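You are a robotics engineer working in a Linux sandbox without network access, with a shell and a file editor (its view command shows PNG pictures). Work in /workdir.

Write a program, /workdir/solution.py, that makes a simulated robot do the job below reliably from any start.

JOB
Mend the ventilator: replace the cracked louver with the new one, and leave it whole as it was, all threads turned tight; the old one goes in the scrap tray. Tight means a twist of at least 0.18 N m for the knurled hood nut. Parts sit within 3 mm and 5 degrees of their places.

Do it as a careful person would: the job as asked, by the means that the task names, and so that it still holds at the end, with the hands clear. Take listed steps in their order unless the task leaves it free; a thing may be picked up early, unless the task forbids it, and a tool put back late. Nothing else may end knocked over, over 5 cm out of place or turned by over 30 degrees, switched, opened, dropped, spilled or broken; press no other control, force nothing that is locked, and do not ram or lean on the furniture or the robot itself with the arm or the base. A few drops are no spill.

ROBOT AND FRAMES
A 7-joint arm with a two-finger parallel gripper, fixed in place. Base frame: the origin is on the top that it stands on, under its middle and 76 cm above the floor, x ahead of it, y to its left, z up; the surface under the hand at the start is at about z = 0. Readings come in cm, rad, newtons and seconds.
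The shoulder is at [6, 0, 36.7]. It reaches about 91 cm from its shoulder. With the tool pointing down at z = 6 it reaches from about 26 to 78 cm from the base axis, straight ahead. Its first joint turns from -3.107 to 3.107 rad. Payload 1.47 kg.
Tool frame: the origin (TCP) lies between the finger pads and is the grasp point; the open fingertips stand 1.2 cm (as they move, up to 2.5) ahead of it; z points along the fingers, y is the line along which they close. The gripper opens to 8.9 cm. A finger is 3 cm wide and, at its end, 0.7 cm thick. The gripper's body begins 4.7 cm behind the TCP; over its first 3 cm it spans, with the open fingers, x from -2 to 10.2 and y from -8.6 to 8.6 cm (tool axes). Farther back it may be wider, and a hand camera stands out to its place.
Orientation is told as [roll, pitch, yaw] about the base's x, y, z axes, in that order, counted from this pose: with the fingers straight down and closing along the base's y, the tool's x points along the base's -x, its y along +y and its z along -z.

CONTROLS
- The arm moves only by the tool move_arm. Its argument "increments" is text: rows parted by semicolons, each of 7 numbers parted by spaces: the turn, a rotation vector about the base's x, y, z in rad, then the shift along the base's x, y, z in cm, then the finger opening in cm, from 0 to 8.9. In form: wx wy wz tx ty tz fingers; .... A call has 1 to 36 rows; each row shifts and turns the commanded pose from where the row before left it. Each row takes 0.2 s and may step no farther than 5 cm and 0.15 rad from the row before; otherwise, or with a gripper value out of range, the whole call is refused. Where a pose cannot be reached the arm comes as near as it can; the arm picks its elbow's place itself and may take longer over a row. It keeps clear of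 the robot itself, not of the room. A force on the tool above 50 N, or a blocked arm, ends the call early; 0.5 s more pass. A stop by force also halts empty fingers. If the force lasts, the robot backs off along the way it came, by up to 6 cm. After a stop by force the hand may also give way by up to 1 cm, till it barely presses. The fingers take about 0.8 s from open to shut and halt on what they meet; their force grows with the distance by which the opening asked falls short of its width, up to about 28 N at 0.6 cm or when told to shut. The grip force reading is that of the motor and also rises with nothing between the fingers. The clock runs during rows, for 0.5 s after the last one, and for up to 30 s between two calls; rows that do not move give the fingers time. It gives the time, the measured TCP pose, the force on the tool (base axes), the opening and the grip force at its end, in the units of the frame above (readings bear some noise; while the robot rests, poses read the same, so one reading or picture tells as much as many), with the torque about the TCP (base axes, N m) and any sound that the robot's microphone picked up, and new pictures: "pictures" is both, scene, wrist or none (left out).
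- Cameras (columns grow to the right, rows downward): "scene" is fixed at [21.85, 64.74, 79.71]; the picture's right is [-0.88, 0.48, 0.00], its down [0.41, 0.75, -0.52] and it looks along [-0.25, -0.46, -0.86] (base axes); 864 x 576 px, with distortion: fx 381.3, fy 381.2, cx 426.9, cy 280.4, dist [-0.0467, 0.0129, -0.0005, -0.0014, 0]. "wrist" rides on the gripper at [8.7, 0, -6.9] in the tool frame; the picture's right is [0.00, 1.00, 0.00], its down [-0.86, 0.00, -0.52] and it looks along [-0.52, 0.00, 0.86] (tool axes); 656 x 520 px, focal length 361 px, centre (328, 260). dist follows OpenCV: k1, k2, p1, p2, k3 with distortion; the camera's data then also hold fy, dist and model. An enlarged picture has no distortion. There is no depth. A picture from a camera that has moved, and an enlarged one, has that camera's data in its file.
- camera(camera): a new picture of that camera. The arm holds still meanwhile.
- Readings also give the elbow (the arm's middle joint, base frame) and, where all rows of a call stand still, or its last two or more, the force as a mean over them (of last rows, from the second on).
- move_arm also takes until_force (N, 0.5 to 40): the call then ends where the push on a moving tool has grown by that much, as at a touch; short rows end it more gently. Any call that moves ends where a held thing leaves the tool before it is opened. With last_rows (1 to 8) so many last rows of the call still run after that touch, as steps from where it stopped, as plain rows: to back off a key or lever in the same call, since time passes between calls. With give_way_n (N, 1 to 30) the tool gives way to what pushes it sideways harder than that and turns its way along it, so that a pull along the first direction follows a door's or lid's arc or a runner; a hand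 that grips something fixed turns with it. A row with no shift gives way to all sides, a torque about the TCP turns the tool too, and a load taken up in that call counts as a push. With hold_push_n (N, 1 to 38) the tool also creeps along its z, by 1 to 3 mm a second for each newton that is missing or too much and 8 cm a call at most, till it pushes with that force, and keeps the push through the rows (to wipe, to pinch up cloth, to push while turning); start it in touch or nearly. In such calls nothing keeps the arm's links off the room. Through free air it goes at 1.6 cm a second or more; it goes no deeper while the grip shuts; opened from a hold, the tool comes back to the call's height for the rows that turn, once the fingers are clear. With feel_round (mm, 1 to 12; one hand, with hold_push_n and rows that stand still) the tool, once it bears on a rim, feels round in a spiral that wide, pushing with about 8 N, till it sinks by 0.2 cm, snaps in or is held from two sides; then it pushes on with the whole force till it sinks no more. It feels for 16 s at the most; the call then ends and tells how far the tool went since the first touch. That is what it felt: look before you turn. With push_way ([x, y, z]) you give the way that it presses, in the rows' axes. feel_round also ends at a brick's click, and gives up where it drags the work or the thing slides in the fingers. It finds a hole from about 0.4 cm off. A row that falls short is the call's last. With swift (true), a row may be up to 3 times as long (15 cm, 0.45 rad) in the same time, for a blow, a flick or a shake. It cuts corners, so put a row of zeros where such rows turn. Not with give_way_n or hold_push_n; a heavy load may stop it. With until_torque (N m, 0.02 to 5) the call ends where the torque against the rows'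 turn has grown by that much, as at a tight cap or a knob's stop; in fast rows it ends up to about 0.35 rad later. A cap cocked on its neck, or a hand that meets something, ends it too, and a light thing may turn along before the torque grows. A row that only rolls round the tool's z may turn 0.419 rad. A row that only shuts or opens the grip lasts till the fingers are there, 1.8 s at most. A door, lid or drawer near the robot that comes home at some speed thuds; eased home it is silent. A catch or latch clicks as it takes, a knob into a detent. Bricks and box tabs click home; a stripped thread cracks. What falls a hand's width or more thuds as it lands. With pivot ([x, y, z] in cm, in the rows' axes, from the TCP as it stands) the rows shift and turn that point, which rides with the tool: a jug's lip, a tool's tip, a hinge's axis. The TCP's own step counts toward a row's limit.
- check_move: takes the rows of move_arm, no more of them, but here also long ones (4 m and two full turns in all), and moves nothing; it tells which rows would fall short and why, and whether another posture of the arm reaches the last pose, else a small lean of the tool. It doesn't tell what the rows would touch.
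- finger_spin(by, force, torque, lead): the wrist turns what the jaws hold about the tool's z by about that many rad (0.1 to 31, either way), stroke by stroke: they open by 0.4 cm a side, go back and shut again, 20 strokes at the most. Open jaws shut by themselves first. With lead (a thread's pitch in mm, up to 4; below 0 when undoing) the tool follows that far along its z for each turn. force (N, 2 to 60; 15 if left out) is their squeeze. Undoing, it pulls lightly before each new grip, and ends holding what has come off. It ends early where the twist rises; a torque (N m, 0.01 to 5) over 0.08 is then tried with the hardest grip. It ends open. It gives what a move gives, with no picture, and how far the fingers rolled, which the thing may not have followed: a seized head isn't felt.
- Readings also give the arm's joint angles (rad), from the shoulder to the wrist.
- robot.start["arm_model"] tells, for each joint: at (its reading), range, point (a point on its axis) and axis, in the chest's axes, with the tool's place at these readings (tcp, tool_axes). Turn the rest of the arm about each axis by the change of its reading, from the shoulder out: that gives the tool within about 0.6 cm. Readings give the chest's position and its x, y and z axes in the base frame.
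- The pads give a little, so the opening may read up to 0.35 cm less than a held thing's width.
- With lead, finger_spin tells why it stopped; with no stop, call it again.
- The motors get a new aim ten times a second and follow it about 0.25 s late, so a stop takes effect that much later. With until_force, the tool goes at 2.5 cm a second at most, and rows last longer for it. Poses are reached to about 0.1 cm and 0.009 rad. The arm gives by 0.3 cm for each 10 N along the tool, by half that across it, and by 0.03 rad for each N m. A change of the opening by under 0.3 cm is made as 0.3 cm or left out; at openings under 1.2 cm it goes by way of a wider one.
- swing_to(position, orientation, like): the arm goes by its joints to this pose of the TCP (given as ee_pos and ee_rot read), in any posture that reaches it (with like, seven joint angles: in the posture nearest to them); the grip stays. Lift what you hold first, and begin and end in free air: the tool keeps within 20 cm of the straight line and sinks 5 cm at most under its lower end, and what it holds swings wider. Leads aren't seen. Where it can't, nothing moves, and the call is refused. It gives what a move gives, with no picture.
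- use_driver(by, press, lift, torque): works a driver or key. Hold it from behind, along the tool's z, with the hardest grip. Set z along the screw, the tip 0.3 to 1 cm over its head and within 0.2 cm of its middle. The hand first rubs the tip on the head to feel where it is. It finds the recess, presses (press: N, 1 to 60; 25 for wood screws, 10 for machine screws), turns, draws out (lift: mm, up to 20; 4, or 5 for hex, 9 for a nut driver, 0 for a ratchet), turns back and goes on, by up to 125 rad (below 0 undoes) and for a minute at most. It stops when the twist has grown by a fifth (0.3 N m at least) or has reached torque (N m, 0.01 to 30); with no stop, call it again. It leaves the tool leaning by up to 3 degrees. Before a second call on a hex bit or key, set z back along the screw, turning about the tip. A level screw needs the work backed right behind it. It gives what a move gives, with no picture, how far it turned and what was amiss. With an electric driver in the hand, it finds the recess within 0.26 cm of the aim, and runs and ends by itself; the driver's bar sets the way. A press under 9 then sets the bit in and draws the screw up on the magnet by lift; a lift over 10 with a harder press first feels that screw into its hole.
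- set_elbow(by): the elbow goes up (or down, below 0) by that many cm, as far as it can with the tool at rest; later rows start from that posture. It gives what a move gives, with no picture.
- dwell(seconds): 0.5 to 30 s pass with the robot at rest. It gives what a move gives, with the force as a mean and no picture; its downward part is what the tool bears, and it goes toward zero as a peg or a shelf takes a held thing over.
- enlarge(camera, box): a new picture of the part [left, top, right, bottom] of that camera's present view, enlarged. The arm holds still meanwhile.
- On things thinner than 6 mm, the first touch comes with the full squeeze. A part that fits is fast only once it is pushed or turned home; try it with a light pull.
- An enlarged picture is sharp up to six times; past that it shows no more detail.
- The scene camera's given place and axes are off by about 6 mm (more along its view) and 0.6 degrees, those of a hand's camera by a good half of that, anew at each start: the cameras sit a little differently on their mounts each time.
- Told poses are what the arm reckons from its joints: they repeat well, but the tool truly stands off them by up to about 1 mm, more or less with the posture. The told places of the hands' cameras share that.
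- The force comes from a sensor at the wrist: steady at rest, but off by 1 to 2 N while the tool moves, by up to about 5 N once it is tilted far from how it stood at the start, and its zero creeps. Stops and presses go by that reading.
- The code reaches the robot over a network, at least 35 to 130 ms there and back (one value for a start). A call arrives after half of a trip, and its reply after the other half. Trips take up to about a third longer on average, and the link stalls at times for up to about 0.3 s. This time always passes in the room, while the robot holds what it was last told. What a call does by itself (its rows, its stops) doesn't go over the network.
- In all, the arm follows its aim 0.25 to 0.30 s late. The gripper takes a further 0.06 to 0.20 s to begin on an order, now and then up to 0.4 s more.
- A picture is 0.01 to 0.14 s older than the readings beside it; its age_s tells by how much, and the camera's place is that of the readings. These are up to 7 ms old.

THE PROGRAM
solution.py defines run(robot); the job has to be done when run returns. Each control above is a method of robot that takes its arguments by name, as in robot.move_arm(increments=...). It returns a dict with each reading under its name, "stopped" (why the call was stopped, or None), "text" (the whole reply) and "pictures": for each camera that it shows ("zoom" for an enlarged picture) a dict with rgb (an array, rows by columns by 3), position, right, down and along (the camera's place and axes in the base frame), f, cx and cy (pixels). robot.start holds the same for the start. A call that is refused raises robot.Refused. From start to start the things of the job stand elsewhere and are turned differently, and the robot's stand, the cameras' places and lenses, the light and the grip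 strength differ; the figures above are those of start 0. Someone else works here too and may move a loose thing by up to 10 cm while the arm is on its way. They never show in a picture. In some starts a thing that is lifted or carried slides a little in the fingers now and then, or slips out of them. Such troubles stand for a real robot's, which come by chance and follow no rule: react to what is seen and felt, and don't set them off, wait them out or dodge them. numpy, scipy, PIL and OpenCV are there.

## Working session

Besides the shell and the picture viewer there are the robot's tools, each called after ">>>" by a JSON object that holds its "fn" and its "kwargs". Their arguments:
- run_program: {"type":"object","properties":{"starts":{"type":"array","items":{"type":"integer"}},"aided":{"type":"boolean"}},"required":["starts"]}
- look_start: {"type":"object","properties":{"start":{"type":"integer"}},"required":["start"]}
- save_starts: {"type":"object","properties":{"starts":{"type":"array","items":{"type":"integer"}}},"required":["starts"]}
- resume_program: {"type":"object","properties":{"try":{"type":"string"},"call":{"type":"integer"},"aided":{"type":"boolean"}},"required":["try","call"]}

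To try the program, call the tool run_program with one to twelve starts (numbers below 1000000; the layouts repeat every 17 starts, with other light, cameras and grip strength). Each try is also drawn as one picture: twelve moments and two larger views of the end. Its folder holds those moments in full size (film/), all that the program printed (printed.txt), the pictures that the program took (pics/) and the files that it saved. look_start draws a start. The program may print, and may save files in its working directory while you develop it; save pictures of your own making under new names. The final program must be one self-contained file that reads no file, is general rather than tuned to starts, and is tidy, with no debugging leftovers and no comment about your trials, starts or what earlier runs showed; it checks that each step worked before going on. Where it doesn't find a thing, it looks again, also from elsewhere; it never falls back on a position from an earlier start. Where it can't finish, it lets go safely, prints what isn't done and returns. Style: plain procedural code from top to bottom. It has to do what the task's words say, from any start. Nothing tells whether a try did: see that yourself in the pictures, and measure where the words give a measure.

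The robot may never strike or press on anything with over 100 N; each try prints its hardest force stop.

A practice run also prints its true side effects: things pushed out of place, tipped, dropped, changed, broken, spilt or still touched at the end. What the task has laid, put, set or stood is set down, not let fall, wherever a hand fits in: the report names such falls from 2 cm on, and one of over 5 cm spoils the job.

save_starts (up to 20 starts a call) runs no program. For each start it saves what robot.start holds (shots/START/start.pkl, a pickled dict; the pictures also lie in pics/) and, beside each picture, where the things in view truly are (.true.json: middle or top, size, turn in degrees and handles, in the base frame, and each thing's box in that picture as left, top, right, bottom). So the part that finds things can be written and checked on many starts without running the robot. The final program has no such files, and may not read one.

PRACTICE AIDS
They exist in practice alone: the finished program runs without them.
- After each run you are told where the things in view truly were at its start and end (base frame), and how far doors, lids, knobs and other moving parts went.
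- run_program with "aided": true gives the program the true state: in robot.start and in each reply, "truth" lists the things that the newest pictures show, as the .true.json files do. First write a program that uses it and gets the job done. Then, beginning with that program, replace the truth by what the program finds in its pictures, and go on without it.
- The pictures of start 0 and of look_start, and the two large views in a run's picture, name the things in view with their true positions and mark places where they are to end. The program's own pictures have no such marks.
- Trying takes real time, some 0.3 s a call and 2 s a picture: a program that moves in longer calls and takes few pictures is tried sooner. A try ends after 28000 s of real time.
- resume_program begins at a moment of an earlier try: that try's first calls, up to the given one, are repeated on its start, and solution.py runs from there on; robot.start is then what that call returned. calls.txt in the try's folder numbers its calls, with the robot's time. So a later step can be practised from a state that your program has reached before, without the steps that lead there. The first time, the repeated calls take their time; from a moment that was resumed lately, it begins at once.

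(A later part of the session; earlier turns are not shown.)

View /tmp/m_scene0.jpg

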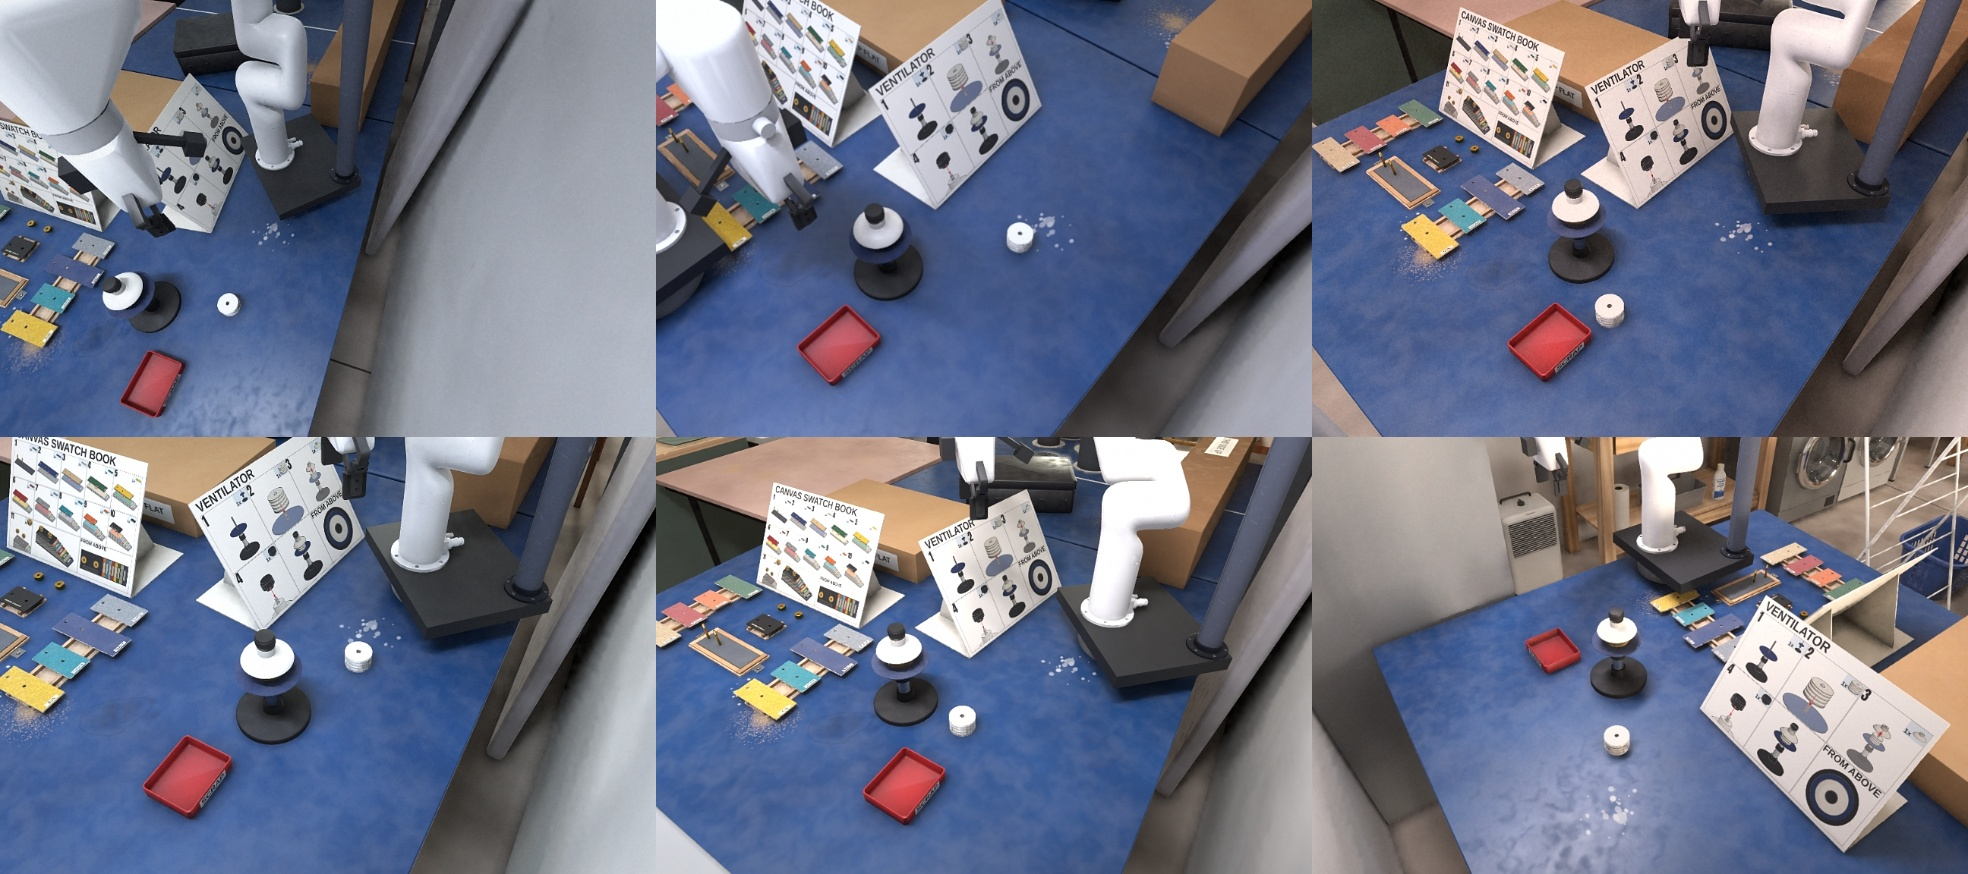

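View /tmp/m_wrist0.jpg

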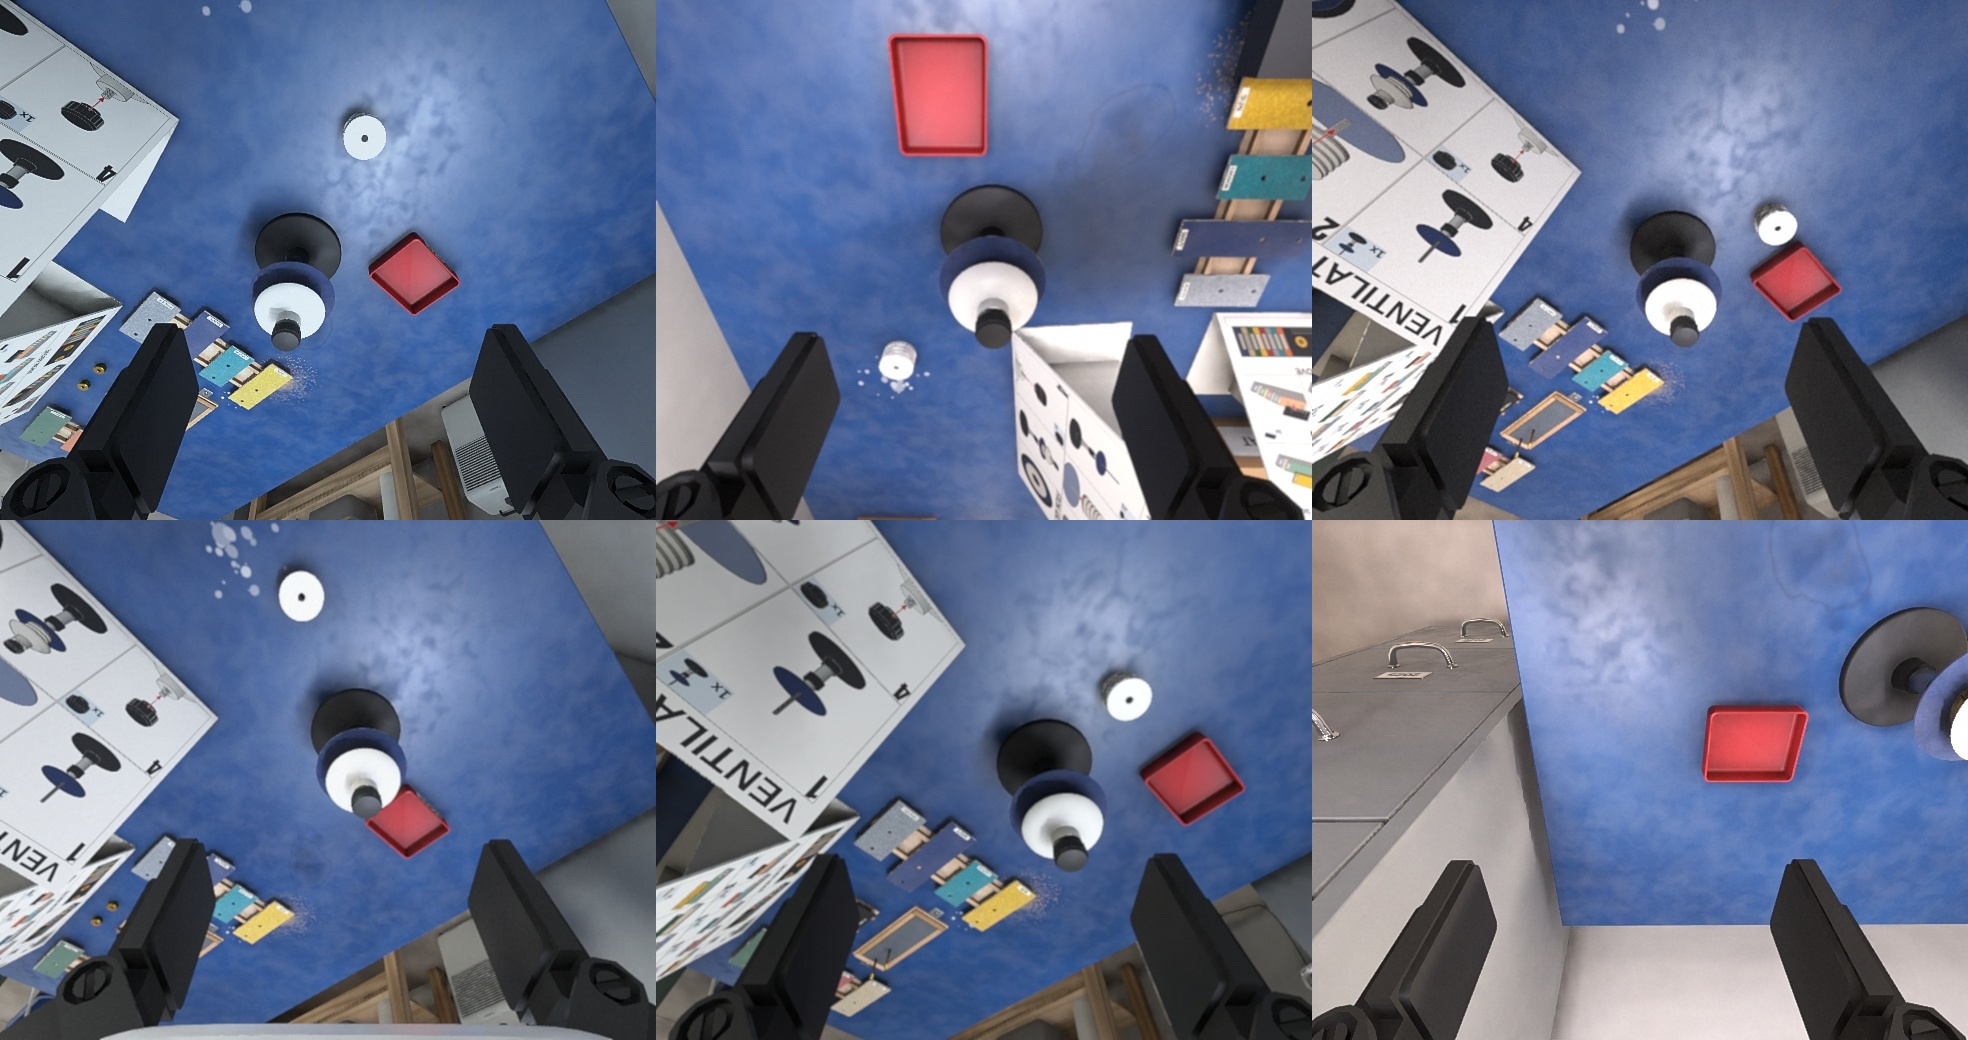

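View /tmp/m_scene1.jpg

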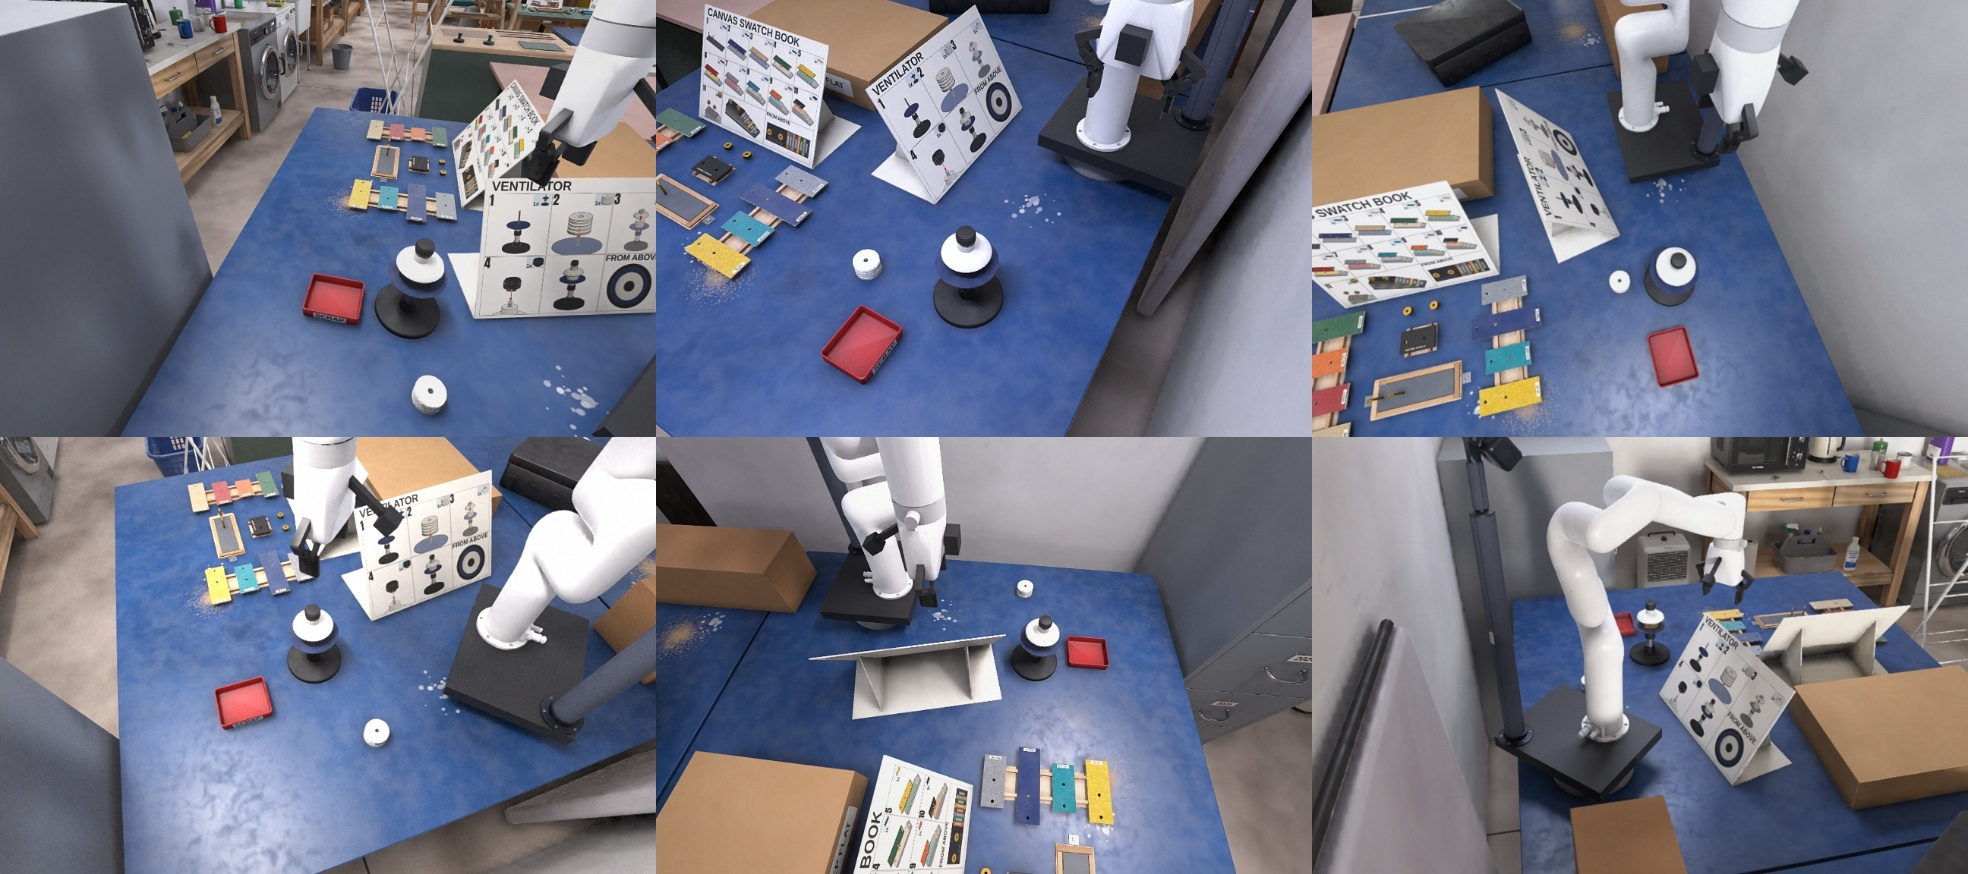

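View /tmp/m_scene2.jpg

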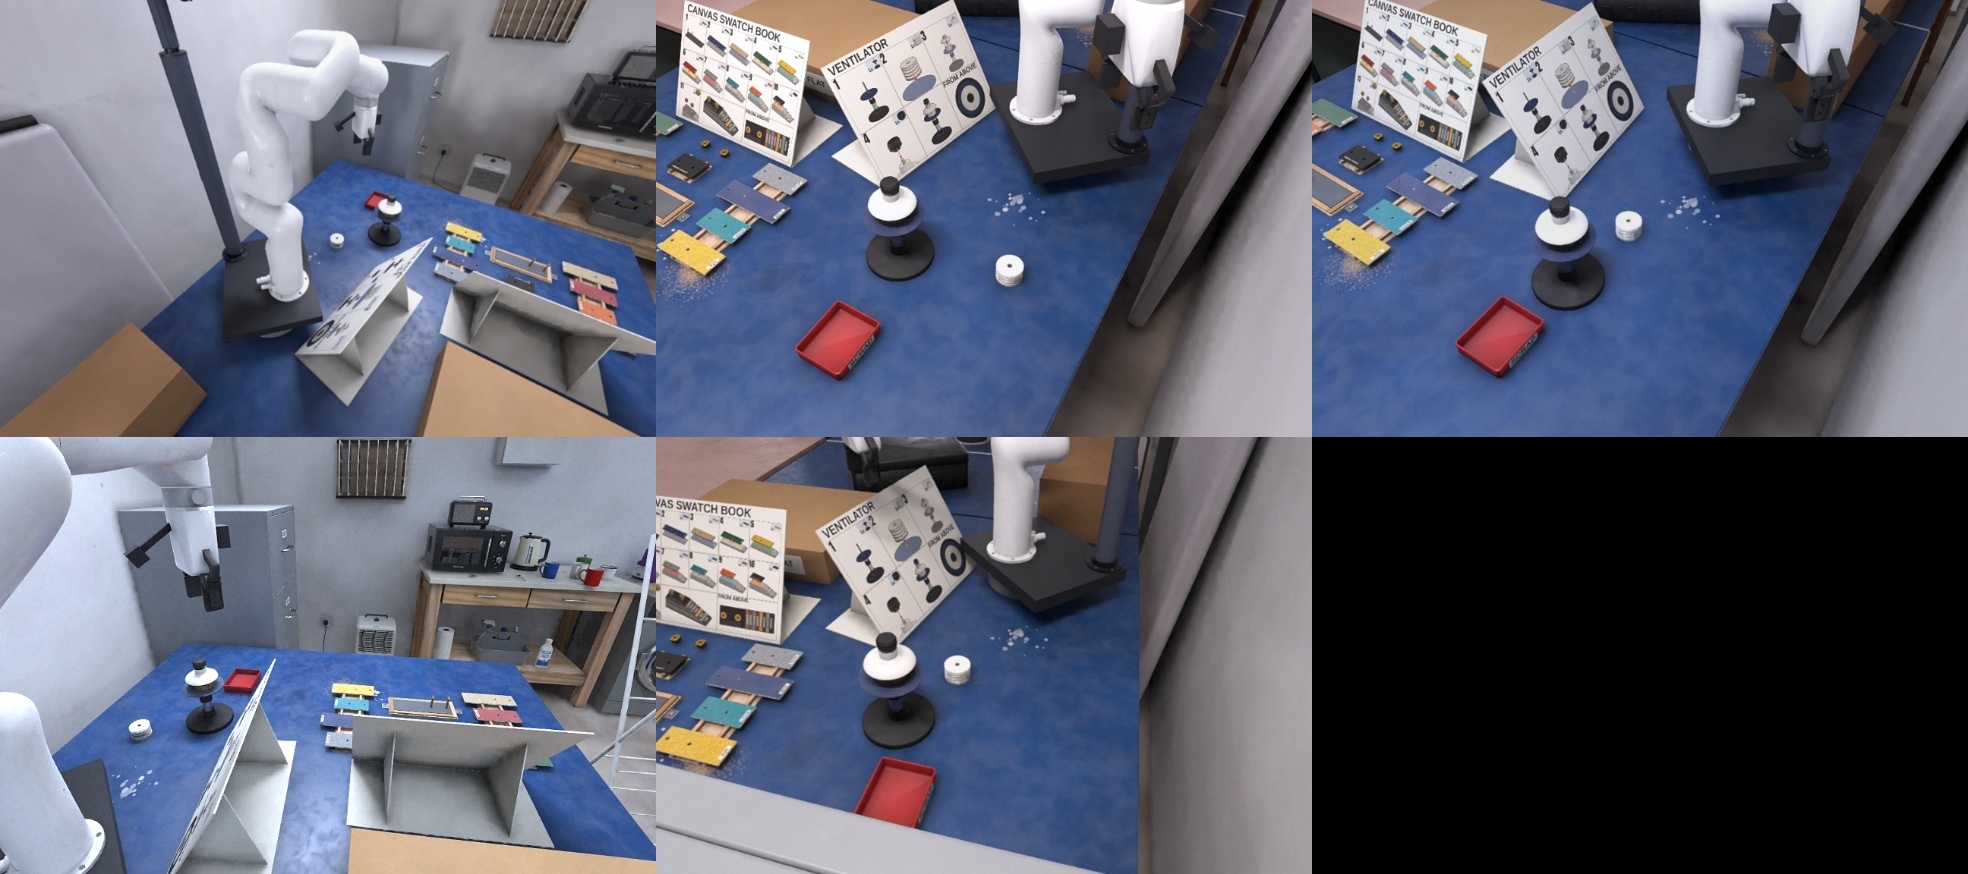

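View /tmp/m_wrist1.jpg

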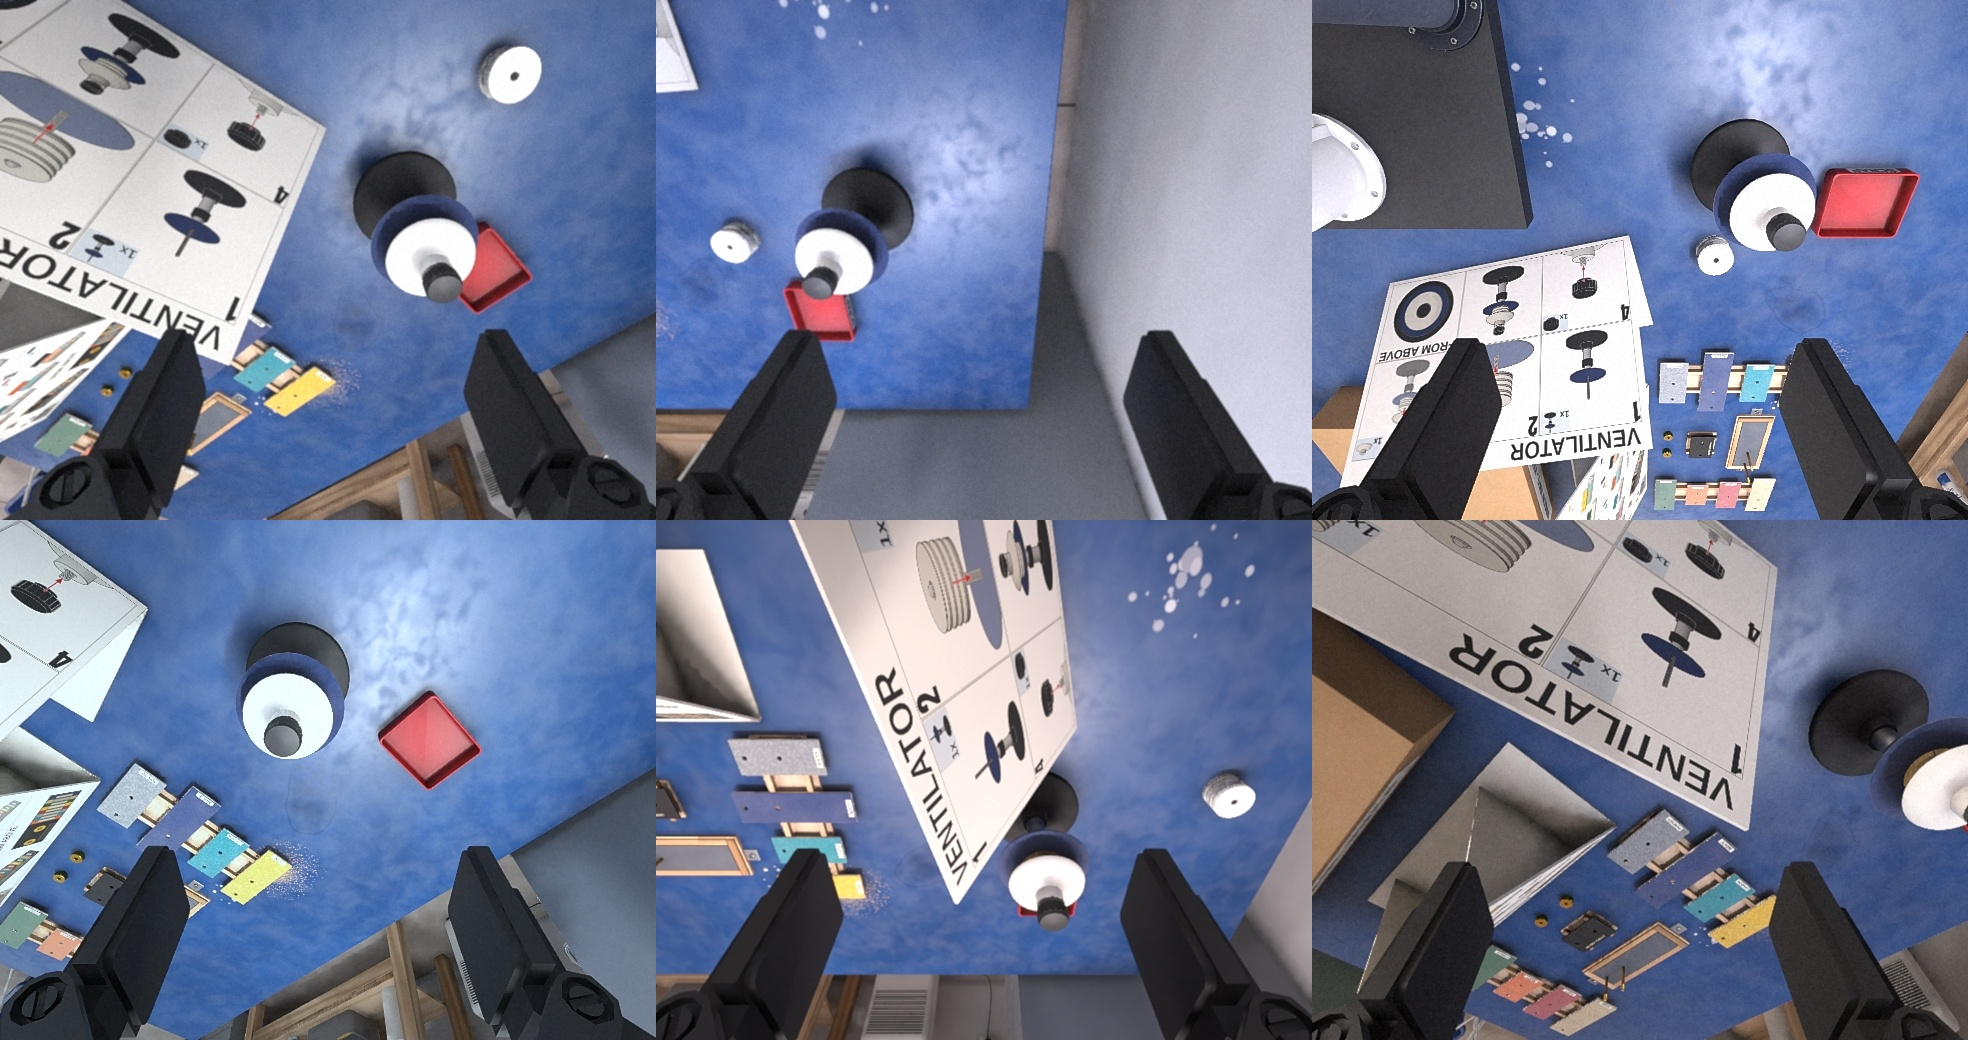

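View /tmp/m_wrist2.jpg

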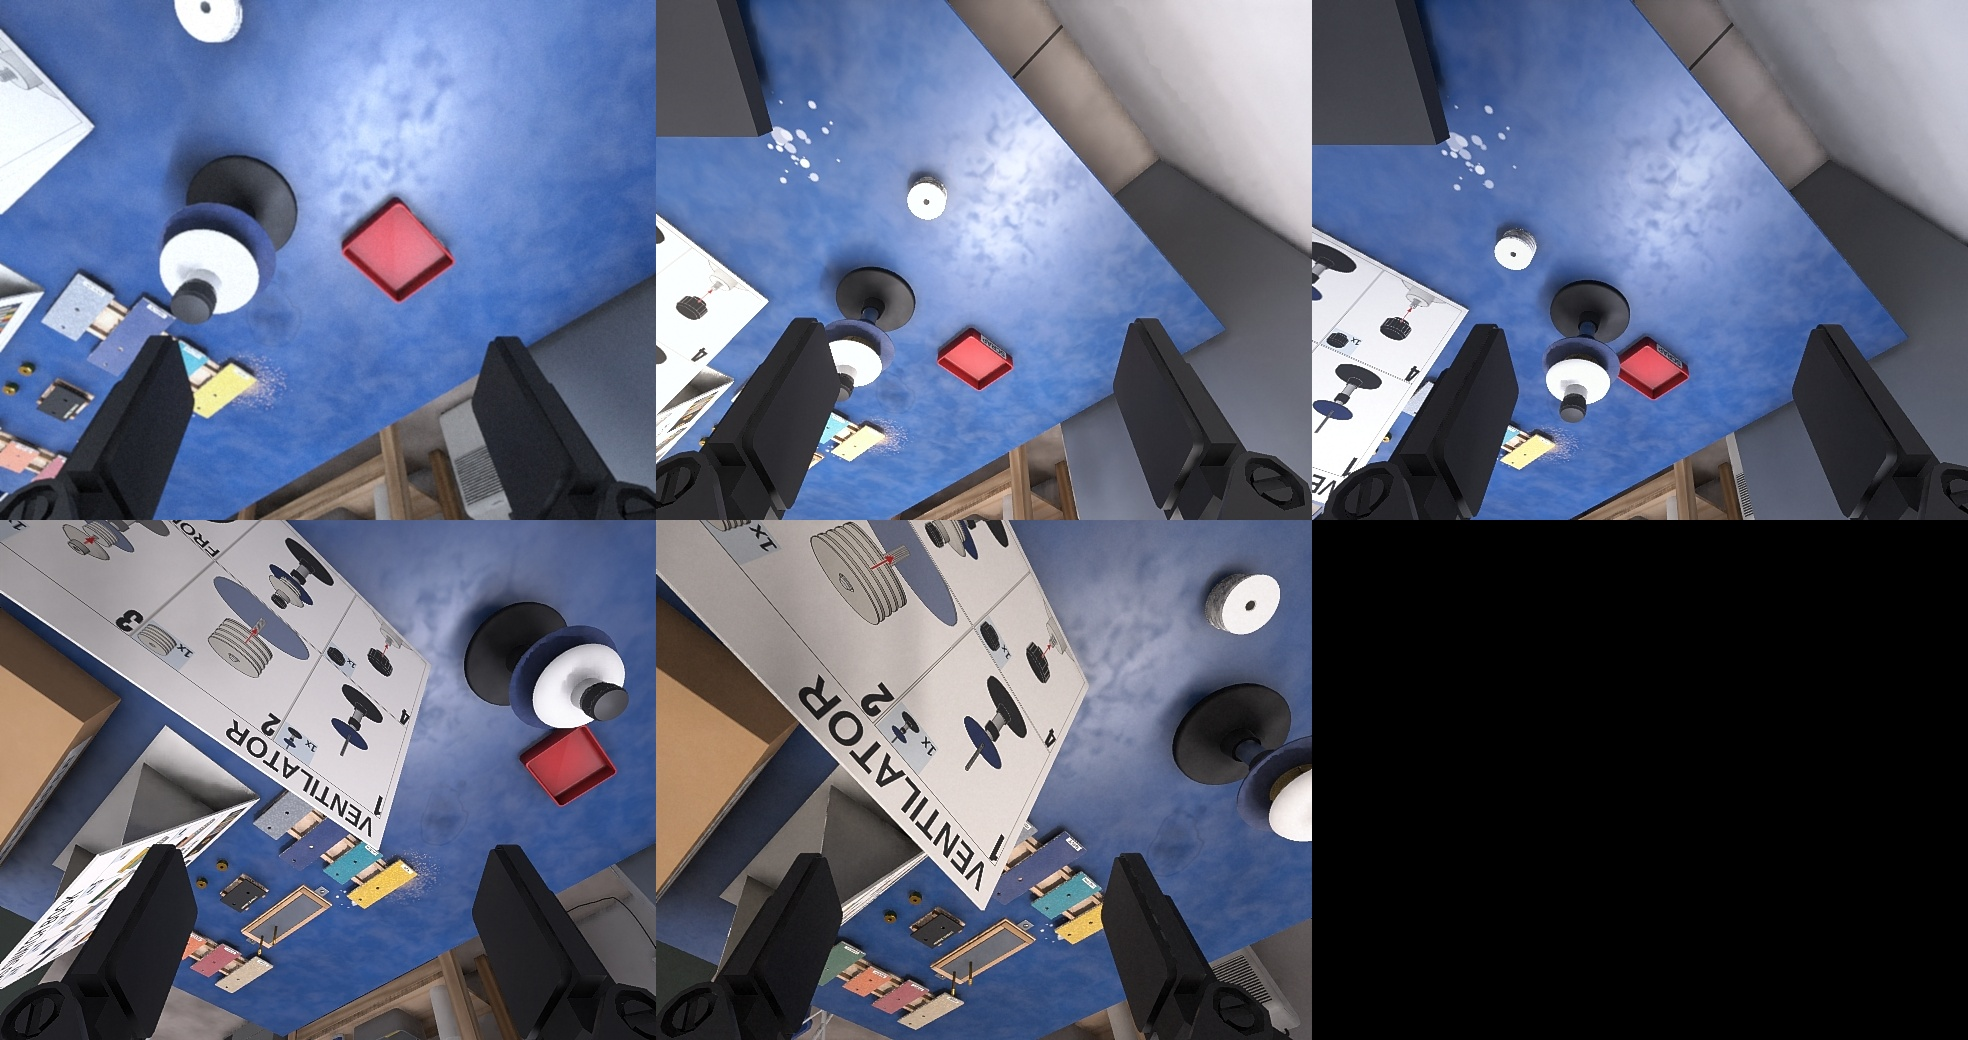

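```bash
mkdir -p /workdir/dev; cd /workdir; cat > dev/base.py <<'EOF'
import numpy as np
import cv2
from scipy.spatial.transform import Rotation as Rot

R0 = np.diag([-1.0, 1.0, -1.0])
S = {}

def rot_of(r):
    return Rot.from_euler('xyz', r['ee_rot']).as_matrix() @ R0

def pose_R(yaw, pitch=0.0):
    return Rot.from_euler('z', yaw).as_matrix() @ Rot.from_euler('y', pitch).as_matrix() @ R0

def note(r):
    S['r'] = r
    return r

def rows_to(p, R, grip, step=4.0, turn=0.14):
    r = S['r']
    d = np.asarray(p, float) - np.array(r['ee_pos'])
    w = Rot.from_matrix(R @ rot_of(r).T).as_rotvec()
    n = int(max(1, np.ceil(np.linalg.norm(d) / step), np.ceil(np.linalg.norm(w) / turn)))
    return ['%.5f %.5f %.5f %.4f %.4f %.4f %.2f' % (*(w / n), *(d / n), grip)] * n

def go(robot, p, R, grip, step=4.0, **k):
    rows = rows_to(p, R, grip, step)
    r = note(robot.move_arm(increments=';'.join(rows), **k))
    show('go', r)
    return r

def show(tag, r):
    print(tag, r['clock'], r['ee_pos'], r['ee_rot'], 'F', r['ft_force'], 'T', r['wrist_torque'], 'op', r['opening'], r['finger_force'], r['stopped'])

def truth(r, name):
    t = r['truth']
    if isinstance(t, dict):
        t = t.get('things', t)
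    for x in t:
        if x['name'] == name:
            return x
EOF
cat dev/base.py > solution.py; cat >> solution.py <<'EOF'

def run(robot):
    r = note(robot.start)
    print(r['truth'])
    c = np.array(truth(r, 'cover pole')['centre']); c[2] = 0
    robot.enlarge(camera='scene', box=[620, 220, 864, 430])
    robot.enlarge(camera='scene', box=[480, 300, 610, 450])
    yaw = np.arctan2(c[1], c[0])
    u = np.array([np.cos(yaw), np.sin(yaw), 0])
    r = go(robot, c + [0, 0, 32], pose_R(yaw), 8.9, pictures='both')
    print(r['text'])
    r = go(robot, c + [0, 0, 24], pose_R(yaw), 8.9, pictures='both')
    z = robot.enlarge(camera='wrist', box=[228, 200, 428, 400])
    print(z['text'], {k: v for k, v in z['pictures']['zoom'].items() if k != 'rgb'}, z['pictures']['zoom']['rgb'].shape)
    r = go(robot, c + [0, 0, 34], pose_R(yaw), 8.9)
    yaw = 0.0
    u = np.array([np.cos(yaw), np.sin(yaw), 0])
    r = go(robot, c - 12*u + [0, 0, 34], pose_R(yaw), 8.9)
    r = go(robot, c - 12*u + [0, 0, 20], pose_R(yaw, -0.6), 8.9, pictures='both')
    z = robot.enlarge(camera='wrist', box=[228, 160, 428, 360])
EOF
```

```text
(no output)
```

>>> {"fn": "run_program", "kwargs": {"starts": [6], "aided": true}}

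```text
start 6: the program ran to its end; ended at 9 s after 9 calls; force stops 0; side effects: none; picture: runs/002_start6/film.png
truly, at the start (base frame, cm): cover pole middle [48.2, 26.2, 9.9], turned -139.0 degrees; louver middle [32.4, 35.8, 1.7], turned 49.0 degrees; rain hood middle [48.2, 26.2, 16.9], turned -139.0 degrees; knurled hood nut middle [48.2, 26.2, 19.7], turned -139.0 degrees; cracked louver middle [48.2, 26.2, 14.2], turned -139.0 degrees; scrap tray top [58.3, 38.5, 0.4], turned -135.0 degrees; cover pole leaflet middle [35.9, -7.4, 13.3], turned -121.0 degrees
truly, at the end (base frame, cm): cover pole middle [48.2, 26.2, 9.9], turned -139.0 degrees; louver middle [32.4, 35.8, 1.7], turned 49.0 degrees; rain hood middle [48.2, 26.2, 16.9], turned -139.0 degrees; knurled hood nut middle [48.2, 26.2, 19.7], turned -139.0 degrees; cracked louver middle [48.2, 26.2, 14.2], turned -139.0 degrees; scrap tray top [58.3, 38.5, 0.4], turned -135.0 degrees; scrap tray middle [58.3, 38.5, 1.4], turned -135.0 degrees; cover pole leaflet middle [35.9, -7.4, 13.3], turned -121.0 degrees
[{'name': 'cover pole', 'centre': [48.2, 26.2, 9.9], 'size': [14.0, 14.0, 19.7], 'yaw': -139.0, 'tilt': 0, 'foot_top_z': [0.0, 19.7]}, {'name': 'louver', 'centre': [32.4, 35.8, 1.7], 'size': [5.4, 5.4, 3.4], 'yaw': 49.0, 'tilt': 0, 'foot_top_z': [0.0, 3.4]}, {'name': 'rain hood', 'centre': [48.2, 26.2, 16.9], 'size': [9.0, 9.0, 3.2], 'yaw': -139.0, 'tilt': 0, 'foot_top_z': [15.3, 18.5]}, {'name': 'knurled hood nut', 'centre': [48.2, 26.2, 19.7], 'size': [3.4, 3.4, 2.4], 'yaw': -139.0, 'tilt': 0, 'foot_top_z': [18.5, 20.8]}, {'name': 'cracked louver', 'centre': [48.2, 26.2, 14.2], 'size': [5.4, 5.4, 3.4], 'yaw': -139.0, 'tilt': 0, 'foot_top_z': [12.5, 15.9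]}, {'name': 'scrap tray', 'top': [58.3, 38.5, 0.4], 'size': [10.8, 8.8], 'yaw': -135.0}, {'name': 'cover pole leaflet', 'centre': [35.9, -7.4, 13.3], 'size': [42.0, 19.3, 26.5], 'yaw': -121.0, 'tilt': 0, 'foot_top_z': [0.0, 26.5]}]
go 2.8 [48.19, 26.2, 31.9] [0.0, 0.002, 0.498] F [-0.3, -0.2, 0.3] T [0.02, -0.05, 0.0] op 8.89 0.2 None
clock: 2.8
ee_pos: [48.19, 26.2, 31.9]
ee_rot: [0.0, 0.002, 0.498]
ft_force: [-0.3, -0.2, 0.3]
wrist_torque: [0.02, -0.05, 0.0]
opening: 8.89
finger_force: 0.2
joint angles: [2.429, -0.813, -1.501, 1.888, -0.826, 1.407, -2.499]
elbow: [25.4, -9.8, 57.11]
joints allow a turn about the tool's z of: [5.934, -0.698]
chest position: [0.0, 0.02, 36.72]
chest axes: [[1.0, 0.0001, 0.0], [-0.0001, 1.0, 0.0], [0.0, 0.0, 1.0]]
go 4.0 [48.18, 26.17, 24.0] [0.0, 0.0, 0.498] F [-0.3, -0.1, -0.1] T [0.02, -0.05, 0.0] op 8.89 0.0 None
2.60 times; it has an f, cx and cy of its own {'position': array([40.62, 22.01, 30.92]), 'right': array([-0.4764,  0.8792,  0.001 ]), 'down': array([0.7527, 0.4074, 0.5171]), 'along': array([ 0.4543,  0.2472, -0.8559]), 'f': 938.7, 'cx': 328.0, 'cy': 156.0, 'age_s': 0.114} (520, 656, 3)
go 5.3 [48.23, 26.23, 34.07] [0.002, -0.002, 0.497] F [-0.1, -0.1, -0.3] T [0.02, -0.02, 0.0] op 8.89 0.2 None
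go 6.8 [36.12, 26.16, 33.93] [-0.005, -0.005, -0.004] F [-0.3, 0.1, 0.0] T [-0.02, -0.03, 0.0] op 8.89 0.0 None
go 8.6 [36.28, 26.21, 19.96] [-0.003, -0.597, 0.007] F [-0.3, 0.3, 0.1] T [-0.01, -0.02, -0.04] op 8.89 0.0 None
```

```bash
cd /workdir; ls -R runs/002_start6; cat runs/002_start6/calls.txt
```

```text
runs/002_start6:
calls.txt
film
film.png
pics
printed.txt
solution.py

runs/002_start6/film:
00_0s.png
01_0s.png
02_3s.png
03_3s.png
04_3s.png
05_4s.png
06_4s.png
07_9s.png
08_9s.png
09_9s.png
10_9s.png
11_9s.png

runs/002_start6/pics:
000_scene.json
000_scene.png
000_wrist.json
000_wrist.png
001_zoom.json
001_zoom.png
002_zoom.json
002_zoom.png
003_scene.json
003_scene.png
003_wrist.json
003_wrist.png
004_scene.json
004_scene.png
004_wrist.json
004_wrist.png
005_zoom.json
005_zoom.png
008_scene.json
008_scene.png
008_wrist.json
008_wrist.png
009_zoom.json
009_zoom.png
1 0.1 s enlarge
2 0.2 s enlarge
3 2.8 s move_arm
4 4.0 s move_arm
5 4.1 s enlarge
6 5.3 s move_arm
7 6.8 s move_arm
8 8.6 s move_arm
9 8.7 s enlarge
```

View /workdir/runs/002_start6/pics/001_zoom.png

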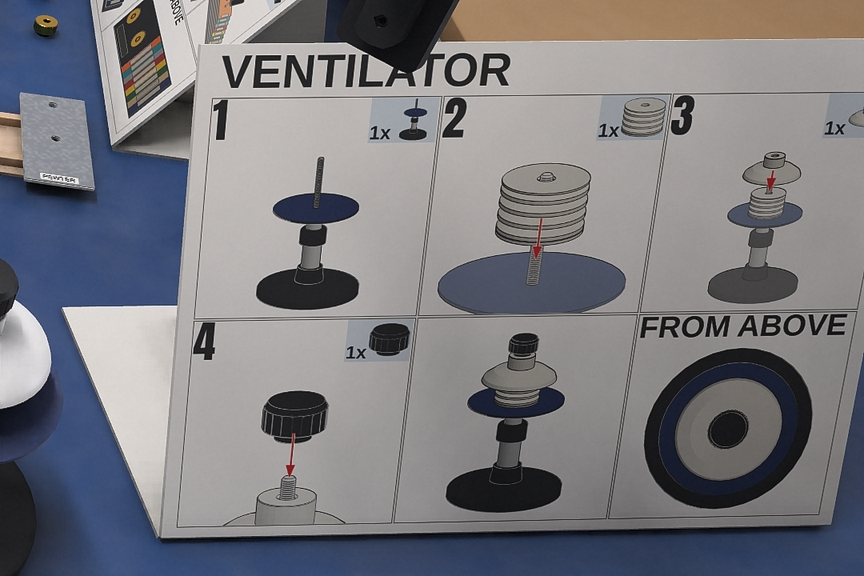

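```bash
cd /workdir; cat > dev/mont.py <<'EOF'
import sys,cv2,numpy as np
out=sys.argv[1]; cols=int(sys.argv[2]); w=int(sys.argv[3]); fs=sys.argv[4:]
ims=[]
for f in fs:
    i=cv2.imread(f); h=int(w*520/656)
    s=min(w/i.shape[1],h/i.shape[0]); i=cv2.resize(i,None,fx=s,fy=s,interpolation=cv2.INTER_AREA)
    c=np.zeros((h,w,3),np.uint8); c[:min(h,i.shape[0]),:min(w,i.shape[1])]=i[:h,:w]
    cv2.putText(c,'/'.join(f.split('/')[-3:]).replace('/pics','').replace('.png',''),(4,14),0,0.45,(0,255,255),1)
    ims.append(c)
while len(ims)%cols: ims.append(ims[0]*0)
cv2.imwrite(out,np.vstack([np.hstack(ims[i:i+cols]) for i in range(0,len(ims),cols)]))
EOF
cd runs/002_start6/pics; python3 ../../../dev/mont.py /tmp/a.jpg 3 656 002_zoom.png 003_wrist.png 004_wrist.png 005_zoom.png 008_wrist.png 009_zoom.png
```

```text
(no output)
```

View /tmp/a.jpg

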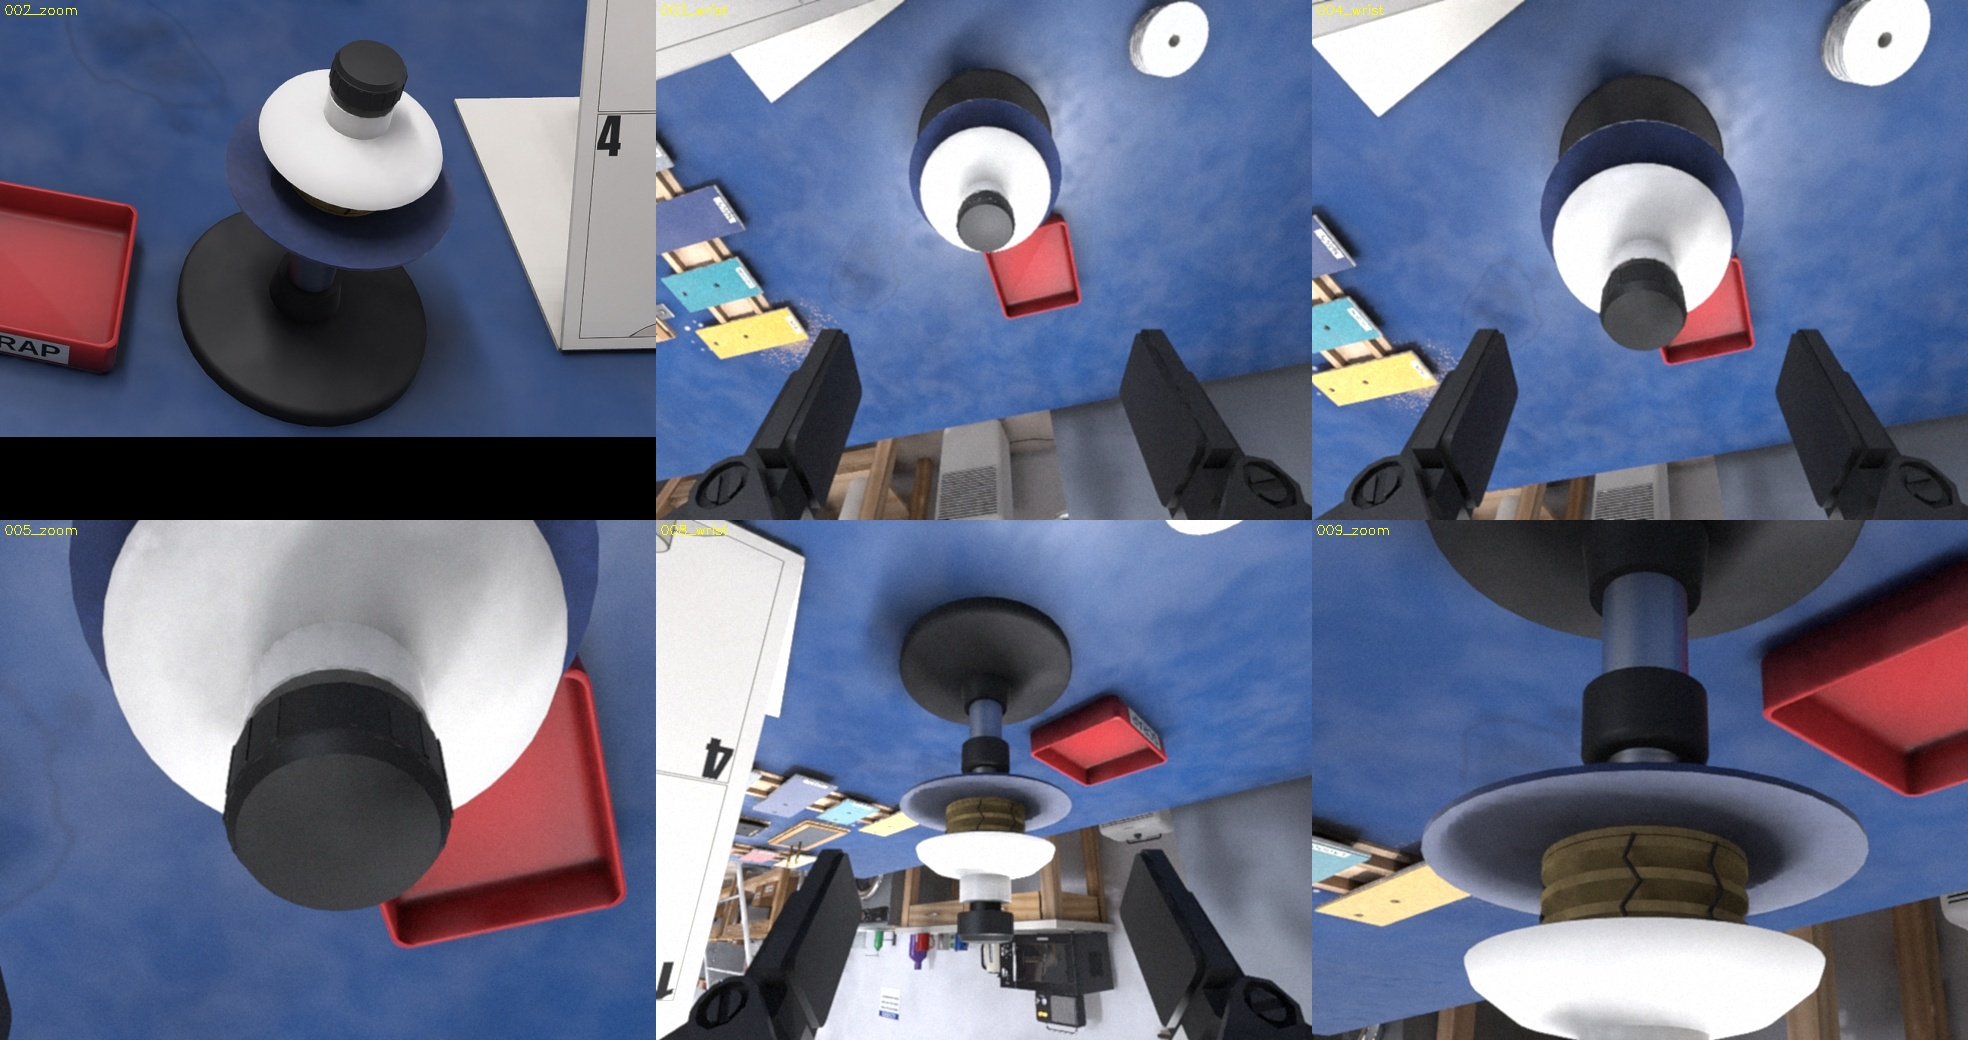

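```bash
cd /workdir; cat >> dev/base.py <<'EOF'

def proj(cam, P):
    d = np.atleast_2d(P) - cam['position']
    z = d @ cam['along']
    x, y = d @ cam['right'] / z, d @ cam['down'] / z
    if 'dist' in cam:
        k1, k2, p1, p2, k3 = cam['dist']
        q = x * x + y * y
        s = 1 + k1 * q + k2 * q * q + k3 * q ** 3
        x, y = x * s + 2 * p1 * x * y + p2 * (q + 2 * x * x), y * s + p1 * (q + 2 * y * y) + 2 * p2 * x * y
    return np.stack([cam['f'] * x + cam['cx'], cam.get('fy', cam['f']) * y + cam['cy']], -1)

def wrap(a):
    return (a + np.pi) % (2 * np.pi) - np.pi

def az(p):
    return np.arctan2(p[1], p[0] - 6)

def yaw_now():
    R = rot_of(S['r'])
    return np.arctan2(-R[1, 0], -R[0, 0])

def goj(robot, p, j7, grip, step=4.0, **k):
    r = S['r']
    p0 = np.array(r['ee_pos']); y0 = yaw_now()
    j0 = r['joint angles'][6]
    y1 = np.pi + az(p) - j7
    want = wrap(az(p) - az(p0)) - (j7 - j0)
    dy = want + wrap(y1 - y0 - want)
    d = np.array(p) - p0
    n = int(max(1, np.ceil(np.linalg.norm(d) / step), np.ceil(abs(dy) / 0.14)))
    w = Rot.from_matrix(pose_R(y0) @ rot_of(r).T).as_rotvec()
    rows = ['%.5f %.5f 0 0 0 0 %.2f' % (w[0], w[1], grip)] + ['0 0 %.5f %.4f %.4f %.4f %.2f' % (dy / n, *(d / n), grip)] * n
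    while rows:
        r = note(robot.move_arm(increments=';'.join(rows[:36]), **(k if len(rows) <= 36 else {})))
        rows = rows[36:]
    show('goj', r); print('   ', r['joint angles'], r['elbow'])
    return r

def zoom_at(robot, cam, P, half):
    c = robot.start['pictures']['scene'] if cam == 'scene' else None
    u = proj(c, P)[0]; h = half * c['f'] / ((P - c['position']) @ c['along'])
    box = [int(max(0, u[0] - 1.5 * h)), int(max(0, u[1] - h)), int(min(864, u[0] + 1.5 * h)), int(min(576, u[1] + h))]
    return robot.enlarge(camera=cam, box=box)

def hold(robot, grip, n=2, **k):
    r = note(robot.move_arm(increments=';'.join(['0 0 0 0 0 0 %.2f' % grip] * n), **k))
    show('hold', r)
    return r
EOF
cat dev/base.py > solution.py; cat >> solution.py <<'EOF'

def run(robot):
    r = note(robot.start)
    c = np.array(truth(r, 'cover pole')['centre']); c[2] = 0
    P = np.array([45., 42., 8.])
    goj(robot, [45, 42, 36], -1.5, 8.9)
    P = np.array([36., 45., 10.])
    goj(robot, [36, 45, 36], -1.5, 8.9)
    goj(robot, P, -1.5, 8.9)
    v = P - robot.start['pictures']['scene']['position']
    a = np.arctan2(v[1], v[0])
    for k in range(3):
        j = wrap(np.pi + az(P) - (a + k * np.pi / 2))
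        goj(robot, P, j, 8.9)
        zoom_at(robot, 'scene', P + [0, 0, 11], 16)
    goj(robot, [36, 45, 30], -1.0, 8.9)
    goj(robot, c + [0, 0, 30], -1.0, 8.9)
    goj(robot, c + [0, 0, 21.3], -1.0, 5.0, pictures='both')
    r = hold(robot, 0, 6, pictures='wrist')
    zoom_at(robot, 'scene', c + [0, 0, 19], 5)
    for i in range(3):
        r = note(robot.finger_spin(by=6.3, lead=-1.25, force=20))
        print(r['text'])
        zoom_at(robot, 'scene', c + [0, 0, 19], 5)
EOF
```

```text
(no output)
```

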